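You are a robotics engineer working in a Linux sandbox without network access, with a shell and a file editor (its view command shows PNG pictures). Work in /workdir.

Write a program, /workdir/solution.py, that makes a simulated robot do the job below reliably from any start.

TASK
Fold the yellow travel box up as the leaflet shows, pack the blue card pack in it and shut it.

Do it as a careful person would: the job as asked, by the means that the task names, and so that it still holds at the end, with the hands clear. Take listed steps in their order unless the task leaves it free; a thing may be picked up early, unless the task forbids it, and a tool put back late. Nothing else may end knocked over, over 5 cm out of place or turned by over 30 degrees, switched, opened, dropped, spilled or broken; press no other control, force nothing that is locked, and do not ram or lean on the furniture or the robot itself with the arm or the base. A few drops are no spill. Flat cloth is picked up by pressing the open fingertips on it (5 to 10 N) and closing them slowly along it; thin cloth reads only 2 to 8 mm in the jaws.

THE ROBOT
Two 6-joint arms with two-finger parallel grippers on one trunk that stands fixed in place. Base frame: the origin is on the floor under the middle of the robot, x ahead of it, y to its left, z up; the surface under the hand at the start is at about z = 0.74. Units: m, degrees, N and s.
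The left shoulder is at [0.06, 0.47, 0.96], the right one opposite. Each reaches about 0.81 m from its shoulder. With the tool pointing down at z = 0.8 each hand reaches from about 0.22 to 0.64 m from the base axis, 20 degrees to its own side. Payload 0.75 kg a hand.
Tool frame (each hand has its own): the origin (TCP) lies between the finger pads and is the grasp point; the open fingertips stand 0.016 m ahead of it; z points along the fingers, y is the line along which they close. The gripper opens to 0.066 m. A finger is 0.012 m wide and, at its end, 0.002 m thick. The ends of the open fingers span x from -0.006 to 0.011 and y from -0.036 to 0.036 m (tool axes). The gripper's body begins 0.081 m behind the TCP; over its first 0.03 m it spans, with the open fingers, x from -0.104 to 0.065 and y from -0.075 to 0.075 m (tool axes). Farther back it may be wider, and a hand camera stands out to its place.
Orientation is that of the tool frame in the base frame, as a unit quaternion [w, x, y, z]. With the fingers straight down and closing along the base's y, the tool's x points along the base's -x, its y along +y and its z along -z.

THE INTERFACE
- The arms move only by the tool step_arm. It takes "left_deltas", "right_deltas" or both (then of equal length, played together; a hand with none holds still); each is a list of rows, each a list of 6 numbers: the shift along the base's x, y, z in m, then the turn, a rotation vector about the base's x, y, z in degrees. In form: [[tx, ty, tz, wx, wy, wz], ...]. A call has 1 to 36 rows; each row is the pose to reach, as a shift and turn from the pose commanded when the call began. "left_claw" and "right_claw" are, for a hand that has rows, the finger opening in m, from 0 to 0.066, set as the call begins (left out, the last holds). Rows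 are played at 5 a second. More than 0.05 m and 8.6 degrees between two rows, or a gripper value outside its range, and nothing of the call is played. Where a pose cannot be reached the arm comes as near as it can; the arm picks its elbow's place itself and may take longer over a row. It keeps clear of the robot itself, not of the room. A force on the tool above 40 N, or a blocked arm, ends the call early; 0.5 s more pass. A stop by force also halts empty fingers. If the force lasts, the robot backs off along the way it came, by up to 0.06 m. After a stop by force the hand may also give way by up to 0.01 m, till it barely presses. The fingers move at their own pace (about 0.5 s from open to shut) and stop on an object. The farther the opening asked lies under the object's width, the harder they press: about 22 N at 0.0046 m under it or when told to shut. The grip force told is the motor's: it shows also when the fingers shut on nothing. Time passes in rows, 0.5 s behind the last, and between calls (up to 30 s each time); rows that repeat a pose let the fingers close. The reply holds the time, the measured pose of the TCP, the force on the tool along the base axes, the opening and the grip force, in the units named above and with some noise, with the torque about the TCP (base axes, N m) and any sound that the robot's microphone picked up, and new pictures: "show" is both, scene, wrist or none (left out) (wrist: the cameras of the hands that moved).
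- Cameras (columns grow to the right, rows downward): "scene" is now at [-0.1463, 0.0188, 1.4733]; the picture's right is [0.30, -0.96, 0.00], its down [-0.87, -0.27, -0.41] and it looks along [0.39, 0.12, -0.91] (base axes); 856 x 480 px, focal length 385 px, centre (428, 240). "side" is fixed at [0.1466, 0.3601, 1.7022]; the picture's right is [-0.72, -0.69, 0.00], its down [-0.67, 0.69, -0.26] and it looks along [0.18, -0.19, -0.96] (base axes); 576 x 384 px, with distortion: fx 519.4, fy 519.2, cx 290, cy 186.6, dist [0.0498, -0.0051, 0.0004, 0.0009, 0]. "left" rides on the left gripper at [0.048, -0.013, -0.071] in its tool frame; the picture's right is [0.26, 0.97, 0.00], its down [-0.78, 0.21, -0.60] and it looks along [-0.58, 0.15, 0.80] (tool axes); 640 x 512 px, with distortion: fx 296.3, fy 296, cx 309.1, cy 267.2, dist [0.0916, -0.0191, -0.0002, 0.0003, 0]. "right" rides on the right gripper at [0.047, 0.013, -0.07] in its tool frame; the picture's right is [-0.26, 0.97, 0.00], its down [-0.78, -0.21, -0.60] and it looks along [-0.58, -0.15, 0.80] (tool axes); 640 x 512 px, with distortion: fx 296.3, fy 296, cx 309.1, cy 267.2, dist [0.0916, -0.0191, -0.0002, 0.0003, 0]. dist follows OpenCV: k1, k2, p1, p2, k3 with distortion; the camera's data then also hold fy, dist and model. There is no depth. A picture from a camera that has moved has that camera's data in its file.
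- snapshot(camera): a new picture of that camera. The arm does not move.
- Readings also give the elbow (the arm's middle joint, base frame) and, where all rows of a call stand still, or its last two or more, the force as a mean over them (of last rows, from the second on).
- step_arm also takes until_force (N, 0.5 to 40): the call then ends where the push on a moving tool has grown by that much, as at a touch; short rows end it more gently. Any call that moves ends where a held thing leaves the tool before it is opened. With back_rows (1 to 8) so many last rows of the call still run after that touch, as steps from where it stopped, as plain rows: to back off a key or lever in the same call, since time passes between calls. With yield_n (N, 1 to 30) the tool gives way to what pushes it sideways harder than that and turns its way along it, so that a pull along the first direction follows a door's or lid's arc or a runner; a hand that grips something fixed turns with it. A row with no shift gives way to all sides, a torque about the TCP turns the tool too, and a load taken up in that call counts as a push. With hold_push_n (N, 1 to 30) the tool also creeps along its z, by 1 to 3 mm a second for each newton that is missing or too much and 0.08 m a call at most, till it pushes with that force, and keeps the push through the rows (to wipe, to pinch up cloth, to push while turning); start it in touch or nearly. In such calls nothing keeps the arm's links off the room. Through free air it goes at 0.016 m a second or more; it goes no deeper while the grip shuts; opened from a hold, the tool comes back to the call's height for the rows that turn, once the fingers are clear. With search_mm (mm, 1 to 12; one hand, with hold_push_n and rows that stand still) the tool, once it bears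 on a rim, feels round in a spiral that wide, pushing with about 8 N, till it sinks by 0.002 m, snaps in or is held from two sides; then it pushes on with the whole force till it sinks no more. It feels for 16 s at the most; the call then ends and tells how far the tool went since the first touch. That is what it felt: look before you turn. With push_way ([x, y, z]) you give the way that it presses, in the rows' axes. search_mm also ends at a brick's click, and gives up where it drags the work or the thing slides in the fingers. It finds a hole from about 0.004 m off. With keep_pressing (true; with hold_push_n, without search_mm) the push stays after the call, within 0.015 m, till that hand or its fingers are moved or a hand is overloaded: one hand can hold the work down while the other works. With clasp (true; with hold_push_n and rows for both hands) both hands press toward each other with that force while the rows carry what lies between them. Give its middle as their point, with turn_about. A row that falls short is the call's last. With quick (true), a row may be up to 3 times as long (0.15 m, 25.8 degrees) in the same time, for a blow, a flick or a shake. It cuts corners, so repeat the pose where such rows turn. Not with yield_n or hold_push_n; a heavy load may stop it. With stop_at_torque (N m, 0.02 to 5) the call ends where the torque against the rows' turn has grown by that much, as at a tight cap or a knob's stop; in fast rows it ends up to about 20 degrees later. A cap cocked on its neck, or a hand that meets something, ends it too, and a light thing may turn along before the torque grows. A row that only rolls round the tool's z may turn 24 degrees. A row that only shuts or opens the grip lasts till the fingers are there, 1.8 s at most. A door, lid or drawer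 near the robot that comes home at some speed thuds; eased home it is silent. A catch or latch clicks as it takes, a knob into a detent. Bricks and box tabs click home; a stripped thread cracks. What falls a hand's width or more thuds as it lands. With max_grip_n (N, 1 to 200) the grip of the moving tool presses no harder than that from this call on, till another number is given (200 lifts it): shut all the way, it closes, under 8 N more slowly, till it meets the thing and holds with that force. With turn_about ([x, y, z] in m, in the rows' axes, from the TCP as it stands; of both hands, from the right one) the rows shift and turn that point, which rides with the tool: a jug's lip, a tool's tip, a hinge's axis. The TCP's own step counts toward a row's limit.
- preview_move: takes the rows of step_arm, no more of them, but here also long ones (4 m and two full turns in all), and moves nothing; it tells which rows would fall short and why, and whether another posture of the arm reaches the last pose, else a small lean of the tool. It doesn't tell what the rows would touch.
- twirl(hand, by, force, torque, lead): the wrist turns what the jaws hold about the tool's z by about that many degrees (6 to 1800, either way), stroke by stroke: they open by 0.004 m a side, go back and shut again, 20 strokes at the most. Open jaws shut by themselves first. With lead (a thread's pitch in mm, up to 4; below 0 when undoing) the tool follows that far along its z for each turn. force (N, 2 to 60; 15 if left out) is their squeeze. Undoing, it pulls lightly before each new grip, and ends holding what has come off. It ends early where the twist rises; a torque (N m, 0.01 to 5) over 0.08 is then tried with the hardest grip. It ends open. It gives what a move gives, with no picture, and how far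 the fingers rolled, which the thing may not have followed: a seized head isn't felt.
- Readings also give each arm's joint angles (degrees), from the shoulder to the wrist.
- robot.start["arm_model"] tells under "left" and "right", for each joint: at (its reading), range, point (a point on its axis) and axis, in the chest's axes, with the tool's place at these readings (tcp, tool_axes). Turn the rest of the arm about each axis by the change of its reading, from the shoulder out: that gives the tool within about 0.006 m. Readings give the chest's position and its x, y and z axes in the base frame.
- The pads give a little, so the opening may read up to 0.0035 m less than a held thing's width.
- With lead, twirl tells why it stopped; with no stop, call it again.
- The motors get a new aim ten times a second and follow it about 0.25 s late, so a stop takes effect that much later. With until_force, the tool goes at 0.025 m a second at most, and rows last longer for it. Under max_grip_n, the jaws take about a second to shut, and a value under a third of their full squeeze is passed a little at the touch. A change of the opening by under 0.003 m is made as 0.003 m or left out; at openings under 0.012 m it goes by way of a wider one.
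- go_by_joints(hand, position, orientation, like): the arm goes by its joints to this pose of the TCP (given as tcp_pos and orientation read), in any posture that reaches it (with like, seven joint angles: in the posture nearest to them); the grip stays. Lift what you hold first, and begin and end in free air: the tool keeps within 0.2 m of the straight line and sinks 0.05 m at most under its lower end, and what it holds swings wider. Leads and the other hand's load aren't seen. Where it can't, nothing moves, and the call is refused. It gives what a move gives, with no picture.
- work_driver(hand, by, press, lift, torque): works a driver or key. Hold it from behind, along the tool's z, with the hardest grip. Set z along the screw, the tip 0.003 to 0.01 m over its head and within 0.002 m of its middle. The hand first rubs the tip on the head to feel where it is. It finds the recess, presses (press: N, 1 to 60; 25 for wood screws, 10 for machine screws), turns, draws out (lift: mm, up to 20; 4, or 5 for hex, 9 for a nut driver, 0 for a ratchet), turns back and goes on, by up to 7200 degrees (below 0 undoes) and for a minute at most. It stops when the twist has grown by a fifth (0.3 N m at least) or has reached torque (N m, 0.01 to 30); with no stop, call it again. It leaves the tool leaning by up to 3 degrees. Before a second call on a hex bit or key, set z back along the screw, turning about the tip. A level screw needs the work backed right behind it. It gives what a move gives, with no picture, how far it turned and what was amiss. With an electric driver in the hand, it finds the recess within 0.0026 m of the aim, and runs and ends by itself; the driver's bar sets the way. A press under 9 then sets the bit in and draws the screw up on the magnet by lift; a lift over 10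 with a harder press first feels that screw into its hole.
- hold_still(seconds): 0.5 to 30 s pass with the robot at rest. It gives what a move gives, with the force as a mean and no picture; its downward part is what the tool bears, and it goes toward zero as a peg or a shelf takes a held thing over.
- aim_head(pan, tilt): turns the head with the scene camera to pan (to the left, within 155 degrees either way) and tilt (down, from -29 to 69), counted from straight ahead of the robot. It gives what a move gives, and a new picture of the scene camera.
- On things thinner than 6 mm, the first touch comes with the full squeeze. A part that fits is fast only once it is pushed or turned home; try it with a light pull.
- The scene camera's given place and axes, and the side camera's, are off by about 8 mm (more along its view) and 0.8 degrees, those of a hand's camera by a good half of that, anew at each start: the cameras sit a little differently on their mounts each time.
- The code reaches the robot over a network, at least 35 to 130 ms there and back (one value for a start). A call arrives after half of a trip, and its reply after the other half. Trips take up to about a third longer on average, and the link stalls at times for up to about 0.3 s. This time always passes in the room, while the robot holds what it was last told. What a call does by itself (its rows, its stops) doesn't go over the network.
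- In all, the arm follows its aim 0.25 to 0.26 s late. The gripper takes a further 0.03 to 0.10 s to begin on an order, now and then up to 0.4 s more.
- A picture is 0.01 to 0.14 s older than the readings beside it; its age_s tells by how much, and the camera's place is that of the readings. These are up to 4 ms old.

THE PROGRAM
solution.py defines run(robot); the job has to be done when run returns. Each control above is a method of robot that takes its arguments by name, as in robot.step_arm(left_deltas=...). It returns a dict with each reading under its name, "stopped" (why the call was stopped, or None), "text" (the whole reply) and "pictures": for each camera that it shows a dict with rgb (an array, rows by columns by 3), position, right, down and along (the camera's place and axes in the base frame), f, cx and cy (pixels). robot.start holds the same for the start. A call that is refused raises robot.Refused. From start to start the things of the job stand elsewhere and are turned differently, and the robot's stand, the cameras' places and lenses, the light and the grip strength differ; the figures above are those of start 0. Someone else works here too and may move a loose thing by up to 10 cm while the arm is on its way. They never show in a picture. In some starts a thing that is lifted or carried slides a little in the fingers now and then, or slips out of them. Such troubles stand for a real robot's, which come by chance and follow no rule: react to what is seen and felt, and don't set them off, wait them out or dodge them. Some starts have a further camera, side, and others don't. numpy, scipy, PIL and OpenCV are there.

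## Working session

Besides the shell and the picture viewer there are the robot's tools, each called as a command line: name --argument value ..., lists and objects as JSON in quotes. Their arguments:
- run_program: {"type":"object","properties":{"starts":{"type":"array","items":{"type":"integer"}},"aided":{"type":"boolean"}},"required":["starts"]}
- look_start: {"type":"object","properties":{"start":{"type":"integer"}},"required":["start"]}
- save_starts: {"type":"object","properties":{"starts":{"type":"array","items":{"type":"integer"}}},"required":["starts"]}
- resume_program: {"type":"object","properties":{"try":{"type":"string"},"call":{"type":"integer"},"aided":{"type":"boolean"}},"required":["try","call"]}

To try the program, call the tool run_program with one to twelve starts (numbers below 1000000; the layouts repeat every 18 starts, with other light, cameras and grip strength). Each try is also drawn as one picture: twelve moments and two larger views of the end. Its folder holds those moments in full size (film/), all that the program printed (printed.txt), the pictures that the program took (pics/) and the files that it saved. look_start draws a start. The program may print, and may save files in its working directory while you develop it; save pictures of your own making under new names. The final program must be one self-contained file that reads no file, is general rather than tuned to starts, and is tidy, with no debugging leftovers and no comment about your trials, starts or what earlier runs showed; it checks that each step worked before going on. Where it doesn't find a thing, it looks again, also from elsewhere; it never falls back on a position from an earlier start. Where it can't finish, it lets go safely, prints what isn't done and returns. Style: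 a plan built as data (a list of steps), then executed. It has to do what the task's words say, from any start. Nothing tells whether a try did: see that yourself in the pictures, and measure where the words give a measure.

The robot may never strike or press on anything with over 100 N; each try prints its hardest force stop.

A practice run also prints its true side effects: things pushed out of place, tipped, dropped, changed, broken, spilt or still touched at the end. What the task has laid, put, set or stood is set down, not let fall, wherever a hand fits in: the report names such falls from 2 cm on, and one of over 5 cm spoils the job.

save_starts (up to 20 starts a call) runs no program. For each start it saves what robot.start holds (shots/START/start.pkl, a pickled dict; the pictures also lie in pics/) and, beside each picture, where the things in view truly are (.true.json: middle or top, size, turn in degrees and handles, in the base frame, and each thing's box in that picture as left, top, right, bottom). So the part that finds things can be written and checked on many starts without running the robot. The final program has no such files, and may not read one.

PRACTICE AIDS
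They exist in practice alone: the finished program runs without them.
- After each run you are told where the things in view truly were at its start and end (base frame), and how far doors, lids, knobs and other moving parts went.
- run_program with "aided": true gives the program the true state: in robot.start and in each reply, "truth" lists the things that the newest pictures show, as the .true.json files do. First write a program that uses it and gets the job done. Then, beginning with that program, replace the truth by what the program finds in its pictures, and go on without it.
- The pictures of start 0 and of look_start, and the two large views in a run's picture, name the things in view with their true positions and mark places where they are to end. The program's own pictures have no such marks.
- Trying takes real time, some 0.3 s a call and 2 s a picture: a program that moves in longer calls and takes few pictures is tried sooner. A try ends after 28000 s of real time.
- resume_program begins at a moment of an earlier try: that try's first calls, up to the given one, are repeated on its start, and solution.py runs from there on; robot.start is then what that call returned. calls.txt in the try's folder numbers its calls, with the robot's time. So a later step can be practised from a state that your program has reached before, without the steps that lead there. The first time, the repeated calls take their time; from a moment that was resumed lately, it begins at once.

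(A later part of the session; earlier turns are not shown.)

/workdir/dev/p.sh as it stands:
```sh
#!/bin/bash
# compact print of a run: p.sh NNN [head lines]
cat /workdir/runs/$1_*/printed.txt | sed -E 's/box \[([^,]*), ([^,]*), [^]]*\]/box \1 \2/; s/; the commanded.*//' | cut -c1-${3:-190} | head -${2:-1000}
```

```bash
cd /workdir && dev/p.sh 048 40 && wc -l src/*.py dev/*.py && ls runs | tail -8
```

```text
   truth: box 0.421 0.036 -9 t0 back=91 front=88 lbe=86 lw=18 lid=7 rbe=90 rfe=90 ri=2 rt=-1 rw=0
  chose left clear 25 cost 0.0 ease 17 along [-0.57 -0.82  0.  ] x [ 0.82 -0.57  0.  ]
  chose right clear 13 cost 5.3 ease 16 tip [ -5. -45.   1.] lean 15 to -160 cube -1 
[0] pinched: tip [53.4 68.2 60.8] f [-4.  2.  2.] w 1 box 0.421 0.037 -9 t0 back=90 front=88 lbe=86 lfe=91 lw=8 lid=8 rbe=90 rfe=90 rt=-1 rw=0 | bel 421 43 -7 seen 207 0.72
[1] bent: tip [55.8 68.8 60.3] f [-1.  1. -0.] w 1 box 0.42 0.037 -8 t0 back=92 front=88 lbe=86 lfe=91 lw=6 lid=-15 rbe=90 rfe=90 ri=1 rt=-1 | bel 421 43 -7 seen 207 0.72
[2] back: tip [56.1 68.9 60.8] f [ 6. -0. -2.] w 1 box 0.42 0.037 -8 t0 back=90 front=88 lbe=86 lfe=91 lw=7 lid=-8 rbe=90 rfe=90 ri=1 rt=-1 | bel 421 43 -7 seen 207 0.72
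[3] rest: tip [ 85.5 127.5 101.7] f [ 4. -1. -2.] w 40 box 0.42 0.037 -8 t0 back=89 front=88 lbe=86 lw=14 lid=-2 rbe=90 rfe=90 ri=1 rt=-1 rw=0 | bel 420 44 -7 seen 201 0.76
   truth: box 0.42 0.037 -8 t0 back=89 front=88 lbe=86 lw=14 lid=-2 rbe=90 rfe=90 ri=1 rt=-1 rw=0
CK lid_back call 200
  chose right clear 25 cost 4.0 ease 17 [-1]
  chose left clear 19 cost 2.6 ease 26 tip [ 0. 30.  1.] lean 15 to 160 cube 1 
[4] wedged 5.0 -1.8 4.3: tip [  -3.  -185.8    3.2] f [ 1.  2. -3.] w 56 box 0.422 0.039 -7 t0 back=88 front=88 lbe=86 lfe=91 lid=-2 rbe=90 rfe=90 ri=2 ro=3 rt=2 | bel 422 48 -7 seen 60 0.66
[5] right outer: tip [  -8.  -118.8   79.7] f [-3. -3.  1.] w 56 box 0.422 0.039 -7 t0 back=88 front=88 lbe=86 lfe=91 lid=-2 rbe=90 rfe=90 ri=6 ro=66 rt=7 | bel 422 48 -7 seen 60 0.66
[6] rest 35: tip [  -7.5 -195.3   67. ] f [ 2.  2. -2.] w 56 box 0.422 0.039 -7 t0 back=88 front=88 lbe=86 lfe=91 lid=-2 rbe=90 rfe=90 ri=1 ro=33 rt=1 | bel 421 48 -6 seen 133 0.64
   truth: box 0.422 0.039 -7 t0 back=88 front=88 lbe=86 lfe=91 lid=-2 rbe=90 rfe=90 ri=1 ro=33 rt=1
CK right_up call 221
  chose left clear 8 cost 3.6 ease 25 tip [-20.  40.   1.] lean 15 to 115 cube -91 
[7] level: tip [ -33.6 -103.9   30.1] f [-2. -4.  0.] w 50 box 0.423 0.038 -7 t0 back=88 front=88 lbe=86 lfe=91 rbe=90 rfe=90 ri=14 ro=12 rt=6 | bel 422 46 -7 seen 154 0.76
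CK level call 229
[8] down (54, 49, 22, 42): tip [ -35.2 -100.2   27.2] f [-2. -3.  1.] w 50 box 0.423 0.038 -7 t0 back=88 front=88 lbe=86 lfe=91 rbe=90 rfe=90 ri=14 ro=12 rt=6 | bel 422 46 -7 seen 154 0.76
[9] down (55, 39, 13, 38): tip [-36.8 -97.5  25.6] f [-2. -3.  1.] w 42 box 0.423 0.038 -7 t0 back=88 front=88 lbe=86 lfe=91 rbe=90 rfe=90 ri=14 ro=12 rt=6 | bel 422 46 -7 seen 154 0.76
[10] down (60, 29, 9, 32): tip [-37.7 -96.9  20.1] f [-2. -3.  0.] w 38 box 0.423 0.038 -7 t0 back=88 front=87 lbe=86 lfe=91 rbe=90 rfe=90 ri=14 ro=12 rt=6 | bel 422 46 -7 seen 154 0.76
[11] down (67, 22, 6, 25): tip [-37.7 -97.7  16.5] f [-1. -4.  1.] w 32 box 0.423 0.038 -7 t0 back=88 front=87 lbe=86 lfe=91 rbe=90 rfe=90 ri=14 ro=12 rt=6 | bel 422 46 -7 seen 154 0.76
[12] down (76, 20, 4, 16): tip [-37.4 -98.1  17.4] f [-2. -5.  0.] w 25 box 0.423 0.038 -7 t0 back=88 front=87 lbe=86 lfe=91 rbe=90 rfe=90 ri=14 ro=12 rt=6 | bel 422 46 -7 seen 154 0.76
[13] down (85, 20, 3, 6): tip [-37.2 -88.6  19.5] f [ 1. -1. -2.] w 16 box 0.423 0.038 -7 t0 back=88 front=87 lbe=86 lfe=91 rbe=90 rfe=90 ri=14 ro=12 rt=6 | bel 422 46 -7 seen 154 0.76
[14] shut: tip [-36.9 -88.   20.2] f [ 0. -1.  0.] w 2 box 0.423 0.038 -7 t0 back=88 front=87 lbe=86 lfe=91 rbe=90 rfe=89 ri=14 ro=12 rt=6 | bel 422 46 -7 seen 154 0.76
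[15] push 10: tip [-23.4  48.9  24.1] f [ 3. -2. -2.] w 0 box 0.422 0.039 -8 t2 back=86 front=92 lbe=86 lfe=91 lw=14 rbe=90 rfe=90 ri=14 ro=12 rt=6 | bel 422 46 -7 seen 154 0.76
[16] push 22: tip [-23.7  49.4  24.7] f [ 2. -2. -1.] w 0 box 0.42 0.038 -7 t3 back=86 front=92 lbe=86 lfe=91 lw=14 rbe=90 rfe=90 ri=14 ro=12 rt=6 | bel 422 46 -7 seen 154 0.76
[17] push 32: tip [-23.6  49.8  25.2] f [ 3. -1. -1.] w 0 box 0.42 0.038 -7 t3 back=86 front=92 lbe=86 lfe=91 lw=14 rbe=90 rfe=90 ri=14 ro=12 rt=6 | bel 422 46 -7 seen 154 0.76
[18] opened: tip [-23.9  50.   25.7] f [ 1. -2. -1.] w 0 box 0.423 0.039 -8 t0 back=86 front=88 lbe=85 lfe=91 lw=14 rbe=90 rfe=90 ri=14 ro=13 rt=6 | bel 422 46 -7 seen 154 0.76
[19] done: tip [-24.   48.9  25.8] f [ 2. -2. -1.] w 0 box 0.423 0.039 -8 t0 back=86 front=88 lbe=85 lfe=91 lw=14 rbe=90 rfe=90 ri=14 ro=13 rt=6 | bel 422 47 -7 seen 95 0.59
   truth: box 0.423 0.039 -8 t0 back=86 front=88 lbe=85 lfe=91 lw=14 rbe=90 rfe=90 ri=14 ro=13 rt=6
CK right_down call 259
  chose right clear 25 cost 0.0 ease 8 along [-0.57  0.82  0.  ] x [-0.82 -0.57  0.  ]
  chose left clear 15 cost 4.1 ease 27 tip [-5. 25.  1.] lean 15 to 160 cube 1 
[20] pinched: tip [ 60.4 -67.4  61.6] f [-2. -5.  1.] w 1 box 0.423 0.039 -8 t0 back=86 front=88 lbe=85 lfe=91 lid=-2 rbe=90 rfe=90 ri=14 ro=13 rt=6 | bel 423 47 -7 seen 256 0.83
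[21] bent: tip [ 62.6 -68.   58.4] f [-0. -3.  1.] w 1 box 0.423 0.039 -9 t0 back=92 front=88 lbe=85 lfe=91 lid=-44 rbe=90 rfe=90 ri=14 ro=13 rt=6 | bel 423 47 -7 seen 256 0.83
[22] back: tip [ 58.5 -67.9  60.2] f [ 4.  1. -3.] w 1 box 0.423 0.039 -9 t0 back=92 front=88 lbe=85 lfe=91 lid=-26 rbe=90 rfe=90 ri=14 ro=13 rt=6 | bel 423 47 -7 seen 256 0.83
[23] rest: tip [  99.6 -129.4   93.9] f [ 4.  3. -2.] w 40 box 0.423 0.039 -9 t0 back=86 front=88 lbe=85 lfe=91 lid=-24 rbe=90 rfe=90 ri=14 rt=6 | bel 423 47 -8 seen 261 0.82
   truth: box 0.423 0.039 -9 t0 back=86 front=88 lbe=85 lfe=91 lid=-24 rbe=90 rfe=90 ri=14 rt=6
   177 src/10_geometry.py
   114 src/20_box.py
   295 src/30_vision.py
    65 src/35_things.py
    56 src/38_room.py
   185 src/40_motion.py
   176 src/45_bench.py
   381 src/50_job.py
     6 dev/build.py
  1622 dev/core.py
    57 dev/dry.py
    14 dev/e1.py
    25 dev/e2.py
    30 dev/e3.py
    17 dev/e4.py
    16 dev/e5.py
    21 dev/e6.py
    25 dev/e7.py
    16 dev/e8.py
    31 dev/errfit.py
    12 dev/f1.py
    18 dev/f2.py
    19 dev/f3.py
    26 dev/f4.py
     8 dev/f5.py
    11 dev/f6.py
     8 dev/f7.py
    60 dev/fingfit.py
    75 dev/flatfit.py
    26 dev/fric.py
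    14 dev/fric2.py
    22 dev/fv.py
   172 dev/harness.py
    46 dev/kin.py
    40 dev/lib0.py
    34 dev/opt.py
    27 dev/opt3.py
    21 dev/ortho.py
    21 dev/playfit.py
    16 dev/plot.py
    19 dev/stiff.py
     4 dev/sub.py
    16 dev/t1.py
    22 dev/t2.py
    12 dev/t3.py
    11 dev/t4.py
    24 dev/t5.py
    15 dev/t6.py
     6 dev/t7.py
    17 dev/t8.py
     3 dev/t9.py
    21 dev/vt.py
  4175 total
041_start10
042_start10
043_start10
044_start10
045_start10
046_start10
047_start10
048_start10
```

```bash
cd /workdir && cat src/50_job.py
```

```text
# ---------------------------------------------------------------- the job

NEAR_SPOT = np.array([0.335, 0.06])
WORK_SPOT = np.array([0.4, 0.03])
PACK_SPOT = np.array([0.36, -0.25])


def grid(us, vs):
    return list(product(us, vs))


@dataclass
class Flap:
    """A flap to be lifted by an edge. The tables go by its crease's angle."""
    crease: str
    edge: tuple
    out: float
    way: float
    slide: float
    torque: float
    lean: dict
    back: dict
    squeeze: dict
    width: float = WIDE_OPEN

    def stop(self, angle, flip, lean=None, shift=(0, 0, 0), back=None):
        """The hand's pose and push with the edge swung up by an angle."""
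        def table(values):
            return np.interp(angle, list(values), list(values.values()))

        panel, out = PANELS[self.crease], bearing(self.out)
        swing = about(panel.pivot, panel.axis * angle * DEG)
        edge = np.array([*self.edge, 0]) * MM
        lean = (table(self.lean) if lean is None else lean) * DEG
        along, inside = -np.sin(lean) * out - np.cos(lean) * Z, swing.R @ Z
        outward = unit(np.cross(along, swing.R @ np.cross(Z, out)))
        face = along - 0.09 * outward
        face = unit(face - max(0, face @ inside) * inside)
        tip = swing(edge + shift) + (table(self.back) if back is None else back) * MM * face
        tip[2] = max(tip[2], -1 * MM)
        lever = np.linalg.norm(np.cross(panel.axis, edge - panel.pivot))
        push = self.torque / lever * min(1, 0.25 + angle / 16) * Z - table(self.squeeze) * out
        return hand_at(tip, pointing(along, flip * outward), flip, self.width), swing.R @ push


@dataclass
class Sweep:
    """A panel to be led round by the closed fingers. Spots (mm) and tilts (heading, lean, toward) go from flat to bent."""
    crease: str
    angle: float
    force: float
    spots: list
    tilts: list
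    holds: list
    dwell: float = 15
    rest: float = 0.6

    def between(self, values, degrees):
        return np.array([np.interp(degrees, np.linspace(0, self.angle, len(values)), each) for each in np.transpose(values)])

    def spot(self, degrees):
        return np.array([*self.between(self.spots, degrees), 0]) * MM

    def stop(self, belief, degrees, side, variant, push):
        """The pose in which the fingers just touch the panel at an angle, and their push."""
        heading, lean, toward = self.between(self.tilts, degrees) + variant
        poses = fold(belief.frame(), belief.angles() | {self.crease: degrees * DEG})
        pose = hand_at(poses[self.crease](self.spot(degrees)), belief.frame().R @ attitude(heading * side, lean, toward * side))
        normal, depth = poses[self.crease].R[:, 2], 0
        for name in (name for name in moved_by(self.crease) if poses[name].R[:, 2] @ normal > 0.7):
            local = (poses[name].inverse() @ pose)(CLOSED_FINGERS)
            depth = local[BLANK.label(local) == NAMES.index(name), 2].max(initial=depth)
        return Pose(pose.p - (depth + CARD / 2) * normal, pose.R), push * normal


@dataclass
class Twist:
    """A panel to be pinched at a spot (mm) and led through some sets of angles, the last of which it is to rest at."""
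    panel: str
    spot: tuple
    slants: tuple
    path: list
    push: tuple
    holds: list
    dwell: float = 15

    def stops(self, belief, grip, first, last, push=0):
        """The hand's poses from one set of angles to another."""
        angles = [belief.angles() | {name: angle * DEG for name, angle in each.items()} for each in (first, last)]
        count = 2 + int(max(abs(angles[1][name] - angles[0][name]) for name in CREASES) / (12 * DEG))
        return [(fold(belief.frame(), {name: np.interp(share, (0, 1), [each[name] for each in angles]) for name in CREASES})[self.panel] @ grip,
                 push * belief.frame().R @ self.push) for share in np.linspace(0, 1, count)]


class Folder(Bench):
    def survey(self):
        for hand in HANDS:
            self.jump(hand, parking(hand))
        self.take(self.robot.aim_head(pan=5, tilt=55))
        view = self.picture("scene")
        score, x, y, yaw = find_blank(self.belief, view)
        self.belief.place(x, y, yaw, 20 * MM, 2 * DEG)
        self.belief.fit(view, self.belief.box_edges)
        self.pack = find_pack(self.belief, view)[1]
        self.leaflet = find_leaflet(self.belief, view)

    def calibrate_roughly(self):
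        for hand in HANDS:
            side, frame = SIDE[hand], self.belief.frame()
            spots = [hand_at(frame.p + [0.03, side * away, 0.15], attitude(-20 * side, lean, 100 * side))
                     for away, lean in ((0.05, 10), (0.1, 20), (0.15, 30), (0.2, 35))]
            room = Room(self.surroundings(), self.body(other(hand)))
            self.travel(hand, self.choose(hand, [(k * MM, [spot], spot) for k, spot in enumerate(spots)], WIDE_OPEN, room),
                        WIDE_OPEN, show="wrist")
            view = self.picture(hand)
            self.belief.fit(view, self.belief.finger_edges)
            self.belief.fit(view, self.belief.box_edges)
            self.park(hand)
        view = self.picture("scene")
        self.pack = find_pack(self.belief, view)[1]
        self.leaflet = find_leaflet(self.belief, view)

    def calibrate(self):
        for hand in HANDS:
            side = SIDE[hand]
            for point, R in (((-10, 130, 70), attitude(-90 * side, 25, 80 * side)), ((40, 120, 60), attitude(0, 35, 80 * side)),
                             ((0, 130, 70), attitude(-170 * side, 10, 90 * side))):
                self.travel(hand, self.belief.frame() @ hand_at(np.array(point) * [1, side, 1] * MM, R), WIDE_OPEN, show="wrist")
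                self.look(hand, 0)

    def clear_pack(self):
        hand = "right"
        for _ in range(3):
            if self.pack.p[1] < PACK_SPOT[1] + 0.02:
                return
            R = attitude(30, 10, -90)
            self.travel(hand, hand_at(self.pack.p + 0.09 * Z, R), WIDE_OPEN, show="wrist")
            self.pack = find_pack(self.belief, self.picture(hand))[1]
            start, end = (hand_at([*place[:2], TABLE_Z + 24 * MM], R) for place in (self.pack.p, PACK_SPOT))
            self.move({hand: [raised(start, 0.03), raised(start, 6 * MM)]}, grip={hand: 0})
            pull = 2 * unit(end.p - start.p) - 6 * Z
            self.move({hand: [(start, -6 * Z), (start, pull), (end, pull), (end, -4 * Z)]}, speed=0.06)
            self.move({hand: [raised(end, 0.01), raised(end, 0.07)]})
            self.move({hand: [raised(end, 0.09)]}, grip={hand: WIDE_OPEN}, pause=2, show="wrist")
            self.pack = find_pack(self.belief, self.picture(hand))[1]

    def drag_box(self, spot):
        spots = [(0, 150), (0, 115), (140, 95)][:3 if self.belief.angle("back")[0] < 5 else 2]
        length = (self.belief.poses()["tuck"]([0.255, 0, 0]) - self.belief.frame().p) @ self.belief.frame().R[:, 0]
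        x = min(spot[0], self.leaflet[np.abs(self.leaflet[:, 1] - spot[1]) < 0.12, 0].min(initial=1) - length - 0.02)
        for _ in range(3):
            frame = self.belief.frame()
            goal = Pose([x, spot[1], frame.p[2]])
            shift, turned = frame.gap(goal)
            if shift < 15 * MM and turned < 5 * DEG:
                return
            self.let_go()
            frames, grips = [frame.toward(goal, share) for share in (0, 0.5, 1)], {}
            clouds = [self.surroundings()] + [box_cloud(each, self.belief.angles()) for each in frames]
            self.park("right")
            for hand in HANDS:
                ways = []
                for (k, (u, v)), (cost, R) in product(enumerate(spots), pressing_attitudes(hand)):
                    grip = hand_at(np.array([u, v * SIDE[hand], 1]) * MM, R)
                    ways.append((cost + k * 2 * MM, [each @ grip for each in frames], grip))
                grips[hand] = self.choose(hand, ways, 0, Room(*clouds))
                clouds += self.sweep(hand, [raised(frame @ grips[hand], 0.04)] + [each @ grips[hand] for each in frames], 0)
                self.travel(hand, raised(frame @ grips[hand], 0.04), 0, show="wrist")
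                self.look(hand)
            frame = self.belief.frame()
            frames = [frame.toward(goal, share) for share in np.linspace(0, 1, 5)]
            self.move({hand: [raised(frame @ grip, 5 * MM), (frame @ grip, -6 * Z)] for hand, grip in grips.items()}, speed=0.04)
            paths = {}
            for hand, grip in grips.items():
                pull = 2 * unit((goal @ grip).p - (frame @ grip).p) - 6 * Z
                paths[hand] = [(each @ grip, pull) for each in frames] + [(goal @ grip, -6 * Z)]
            self.move(paths, speed=0.05, spin=15)
            ends = [self.tool(hand)(TIP_Z * Z + TIP_X * X) for hand in HANDS]
            self.move({hand: [raised(self.aim(hand), 4 * MM), raised(self.aim(hand), 0.07)] for hand in HANDS}, show="wrist")
            self.belief.place(*goal.p[:2], 0, 10 * MM, 4 * DEG)
            for hand in HANDS:
                self.look(hand, 0)

    def plan_lift(self, hand, flap, angles, holds, leans=()):
        """Picks the way round for the hand, and has the other hand hold the box clear of its path."""
        frame, ways = self.belief.frame(), []
        for flip in (1, -1):
            stops = [flap.stop(0, flip, lean) for lean in leans] + [flap.stop(angle, flip) for angle in angles]
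            poses = [frame @ pose for pose, _ in stops]
            ways.append((0.2 * (poses[0].R[:, 0] @ (frame(np.mean(holds, 0) @ [X, Y] * MM) - poses[0].p) < 0) * 0.02, poses, (flip, poses)))
        flip, poses = self.choose(hand, ways, flap.width, Room(self.surroundings(), self.box(but=moved_by(flap.crease))))
        self.hold(other(hand), holds, (flap.edge, flap.out) if leans else None, self.sweep(hand, poses, flap.width),
                  *[self.box({flap.crease: angle}) for angle in angles])
        return flip

    def swing_up(self, hand, flap, flip, first, last, dwell):
        """Swings a flap up from one angle to another, holds it there a while and lets it spring back."""
        for a, b in zip((first, 30, 90), (30, 90, last)):
            if a < min(b, last):
                self.move({hand: [self.on_box(*flap.stop(each, flip)) for each in np.linspace(max(a, first), min(b, last), 7)]}, speed=0.03, spin=20)
        self.take(self.robot.hold_still(seconds=dwell))
        self.note(flap.crease)
        self.belief.expect(flap.crease, 0.5 * last, 4 + 0.05 * last)
        self.move({hand: [self.on_box(flap.stop(each, flip)[0]) for each in np.linspace(last, max(5, 0.5 * last - 12), 6)]}, speed=0.06)
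        self.move({hand: [drawn_back(self.aim(hand), 0.04)]}, show="wrist")
        self.look(hand)
        self.note("rest %.0f" % self.belief.angle(flap.crease)[0])

    def raise_flap(self, hand, flap, angle, holds, dwell):
        """Reaches under a flap that already stands off the table, and swings it up."""
        first = max(4, self.belief.angle(flap.crease)[0] - 10)
        flip = self.plan_lift(hand, flap, np.linspace(first, angle, 6), holds)
        outside = flap.stop(first, flip, shift=16 * MM * bearing(flap.out))[0]
        self.travel(hand, self.belief.frame() @ raised(outside, 20 * MM), flap.width, show="wrist")
        self.look(hand)
        self.move({hand: [self.on_box(outside), self.on_box(flap.stop(first, flip)[0])]}, speed=0.04)
        self.swing_up(hand, flap, flip, first, angle, dwell)

    def scoop(self, hand, flap, angle, holds):
        """Works a fingertip under the edge of a flat flap and bends it up a little."""
        flip = self.plan_lift(hand, flap, np.linspace(0, angle, 4), holds, leans=[5])
        out = bearing(flap.out)
        along = np.cross(Z, out) * np.sign(flap.slide)
        start = -abs(flap.slide)

        def stop(lean, way, away, height, push=0, down=0, drag=0):
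            pose = flap.stop(0, flip, lean, (way * along + away * out + (height - 1) * Z) * MM, 0)[0]
            return self.on_box(pose, drag * along - push * out - down * Z)

        def felt(lean):
            tip = [TIP_X, flip * flap.width / 2, TIP_Z]
            miss = self.belief.frame().R.T @ (self.tool(hand)(tip) - stop(lean, 0, 0, 0)[0](tip)) / MM
            return miss @ along, miss @ out, miss[2]

        self.travel(hand, stop(5, start, 10, 25)[0], flap.width, show="wrist")
        self.look(hand)
        self.move({hand: [stop(5, start, 6, 8)]})
        self.move({hand: [stop(5, start, 5, 0, 0, 4), stop(5, start, 0, 0, 6.5, 4)]}, speed=0.02)
        way, away, table = felt(5)
        self.move({hand: [stop(5, way, away, table, 4, 1), stop(5, way, away, table + 4, 4, -0.5)]}, speed=0.008)
        self.move({hand: [stop(5, way, away + 1, table + 3), stop(5, way, away + 7, table + 4)]}, speed=0.012)
        self.move({hand: [stop(10, start, away + 5, table, 0, 4), stop(10, start, away, table, 6, 4)]}, speed=0.02)
        lean = flap.lean[0]
        self.move({hand: [stop(12, start * 0.8, away, table, 5, 3, 4), stop(lean, 0, away - 4, table, 5, 2, 4)]},
                  speed=0.015, spin=15, show="wrist")
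        self.belief.expect(flap.crease, 4, 4)
        self.look(hand)
        self.note("wedged %.1f %.1f %.1f" % felt(lean))
        self.swing_up(hand, flap, flip, 8, angle, 2)

    def sweep_round(self, hand, sweep, extra=0):
        """Leads a panel round its crease with the closed fingers on its outer face, holds it there and lets it go."""
        name, angle, now = sweep.crease, sweep.angle + extra, self.belief.angle(sweep.crease)[0]
        margin = 10 * MM / np.linalg.norm(np.cross(PANELS[name].axis, sweep.spot(0) - PANELS[name].pivot)) / DEG

        def stops(a, b, variant, push=0):
            angles = np.linspace(a, b, 2 + int(abs(b - a) / 10))
            return [sweep.stop(self.belief, each, SIDE[hand], variant, push) for each in angles]

        ways = []
        for variant in product((0, -20, 20), (0, -6, 6), (0, -12, 12)):
            poses = [pose for pose, _ in stops(now - margin, angle, variant)][::-2][::-1]
            ways.append((np.abs(variant) @ [0.1, 0.3, 0.2] * MM, poses, (variant, poses)))
        variant, poses = self.choose(hand, ways, 0, Room(self.surroundings(), self.box(but=moved_by(name))), 3 * MM, True)
        self.hold(other(hand), sweep.holds, None, self.sweep(hand, poses, 0),
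                  *[self.box({name: each}) for each in np.linspace(now, angle, 6)])
        self.travel(hand, drawn_back(stops(now - margin, now, variant)[0][0], 0.06), 0, show="wrist")
        self.look(hand)
        self.move({hand: stops(now - margin, now, variant)[:1]})
        self.move({hand: stops(now, angle, variant, sweep.force)}, speed=0.05)
        self.take(self.robot.hold_still(seconds=sweep.dwell))
        self.note(name)
        self.belief.expect(name, sweep.rest * angle, 6)
        self.move({hand: stops(angle, (sweep.rest - 0.05) * angle - margin, variant)}, speed=0.06)
        self.move({hand: [drawn_back(self.aim(hand), 0.06)]}, show="wrist")
        self.look(hand)
        self.note(name + " %.0f±%.0f" % self.belief.angle(name))

    def twist(self, hand, twist):
        """Pinches a panel from its side, bends it by the wrist, holds it there and lets it go."""
        side, ways = SIDE[hand], []
        bent, rest = twist.path[-2:]
        for (k, slant), flip in product(enumerate(twist.slants), (1, -1)):
            grip = hand_at(np.array([twist.spot[0], twist.spot[1] * side, 0]) * MM, pointing(bearing(-side * (90 + slant)), flip * Z))
            poses = [pose for a, b in zip([{}] + twist.path, twist.path[:-1]) for pose, _ in twist.stops(self.belief, grip, a, b)]
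            ways.append((k * MM, [drawn_back(poses[0], 0.07)] + poses, (grip, poses)))
        grip, poses = self.choose(hand, ways, 0.04, Room(self.surroundings(), self.box(but=moved_by("lid"))))
        self.hold(other(hand), twist.holds, None, self.sweep(hand, poses, 0.04), *[self.box(each) for each in twist.path])
        self.travel(hand, drawn_back(poses[0], 0.075), 0.05, show="wrist")
        self.look(hand)
        self.move({hand: twist.stops(self.belief, grip, {}, {})[:1]}, speed=0.06)
        self.move({hand: [self.aim(hand)]}, grip={hand: 0}, pause=4)
        self.note("pinched")
        self.move({hand: [stop for a, b in zip([{}] + twist.path, twist.path[:-1]) for stop in twist.stops(self.belief, grip, a, b, 1)]}, speed=0.05)
        self.take(self.robot.hold_still(seconds=twist.dwell))
        self.note("bent")
        self.move({hand: twist.stops(self.belief, grip, bent, rest, 0.5)}, speed=0.05)
        self.note("back")
        self.move({hand: [self.aim(hand)]}, grip={hand: 0.04}, pause=3)
        for name, angle in rest.items():
            self.belief.expect(name, angle, 6)
        self.move({hand: [drawn_back(self.aim(hand), 0.075)]}, show="wrist")
        self.look(hand)
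        self.note("rest")

    def roll_wall(self, hand, holds):
        """Rolls a side wall's inner panel over the ears with one finger, and squeezes it home against the other."""
        side = SIDE[hand]

        def stop(v, w, lean, width, *push):
            R = turn(-12 * DEG * Y) @ attitude(0, lean, 90 * side)
            return self.on_box(hand_at(np.array([-32, v * side, w]) * MM, R, -side, width * MM), (0, push[0] * side, push[1]))

        poses = [stop(*row)[0] for row in ROLL_OVER + FOLD_DOWN]
        self.hold(other(hand), holds, ((-32, 90 * side), 90), self.sweep(hand, poses, 0.05))
        self.travel(hand, drawn_back(poses[0], 0.06), 0.05, show="wrist")
        self.look(hand)
        self.move({hand: [stop(*ROLL_OVER[0])]})
        self.move({hand: [stop(*row) for row in ROLL_OVER]}, speed=0.04)
        self.note("level")
        self.ck("level")
        for before, row in zip(ROLL_OVER[-1:] + FOLD_DOWN, FOLD_DOWN):
            self.move({hand: [stop(*row)]}, speed=0.03, spin=15, grip={hand: before[3] * MM}, pause=1)
            self.note("down %s" % (row[:4],))
        self.move({hand: [self.aim(hand)]}, grip={hand: 0}, pause=7, max_grip_n=8)
        self.note("shut")
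        self.let_go()
        self.clicks = 0
        for grip, push in ((8, 10), (200, 22), (200, 32)):
            self.move({hand: [self.aim(hand)]}, grip={hand: 0}, pause=4, max_grip_n=grip)
            self.move({hand: [stop(*FOLD_DOWN[-1][:4], 0, -push)]}, speed=0.02, pause=2)
            self.note("push %d" % push)
            if self.clicks >= 2:
                break
        self.move({hand: [stop(*FOLD_DOWN[-1][:4], 0, -3)]}, speed=0.02)
        self.move({hand: [self.aim(hand)]}, grip={hand: 0.03}, pause=3, max_grip_n=200)
        self.note("opened")
        self.move({hand: [drawn_back(self.aim(hand), 0.075)]}, show="wrist")
        for name in ("outer", "top", "inner", "front ear", "back ear"):
            self.belief.expect(f"{hand} {name}", 90, 2)
        self.look(hand)
        self.note("done")

    def note(self, tag):
        pass


WING = Flap("left wing", (165, 120.5), 90, 90, 22, 0.08, lean={0: 35}, back={0: 5, 15: 8}, squeeze={10: 3, 30: 1.5})
BACK = Flap("back", (165, 120.5), 90, 0, 22, 0.19, lean={0: 40, 15: 45}, back={0: 12, 30: 15, 70: 18}, squeeze={15: 1.5, 60: 0})
FRONT = Flap("front", (-102, 40), 180, 180, 22, 0.19, lean={0: 28, 40: 25}, back={0: 5, 15: 7, 80: 11},
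             squeeze={5: 3, 25: 1.5, 50: 0})


BACK_OVER = Sweep("back", 158, 2, [(180, 70), (180, 70), (130, 68)], [(160, 58, 105), (160, 55, 72), (168, 50, 66)],
                  grid((-30, 0), (-115, -130, -160)), rest=0.57)


def lid_back(angle):
    return Twist("lid", (122, 64), (35, 25, 45), [{"back": 92, "lid": 0}, {"back": 92, "lid": -angle}, {"back": 91, "lid": -0.55 * angle}],
                 (-4, 0, 0), grid((-35, -20, -5), (45, 25, 0, -25, -45)), 5)


def ear(hand, wall):
    side, way = SIDE[hand], {"front": -1, "back": 1}[wall]
    tilts = {"front": [(-25, 46, 104), (0, 48, 108), (20, 45, 85)], "back": [(-50, 45, 78), (-40, 45, 90), (5, 47, 110)]}[wall]
    return Sweep(f"{hand} {wall} ear", 148, 1.2, [(way * u, side * v) for u, v in ((64, 130), (74, 129), (68, 129))], tilts,
                 grid((-30, -15, 0, 15), -side * np.array([-20, 0, 25, 45, 65])))


def side_flap(hand):
    side = SIDE[hand]
    return Flap(hand + " outer", (-8, 187.5 * side), 90 * side, 90, -16 * side, 0.13, lean={0: 30, 75: 30, 115: 45},
                back={0: 6, 35: 9, 80: 14, 115: 20}, squeeze={10: 3, 30: 2, 60: 0}, width=0.056)


# The inner fingertip's way in rolling a side wall over: v, w (mm), lean, opening (mm), push along v and w (N).
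ROLL_OVER = [(165, 44, 30, 50, 0, 0), (146, 62, 30, 50, -1, 0.6), (128, 73, 30, 50, -1.2, 0.6), (108, 81, 30, 50, -1.4, 0), (92, 82, 30, 50, -2.5, 0), (73, 79, 30, 50, -2.5, -1.5),
             (61, 68, 30, 50, -1.5, -2.5), (57, 59, 30, 50, 0, -3)]
FOLD_DOWN = [(54, 49, 22, 42, 0, -3), (55, 39, 13, 38, 0, -3), (60, 29, 9, 32, 0, -2.5), (67, 22, 6, 25, 0, -2), (76, 20, 4, 16, 0, -1), (85, 20, 3, 6, 0, 0)]
```

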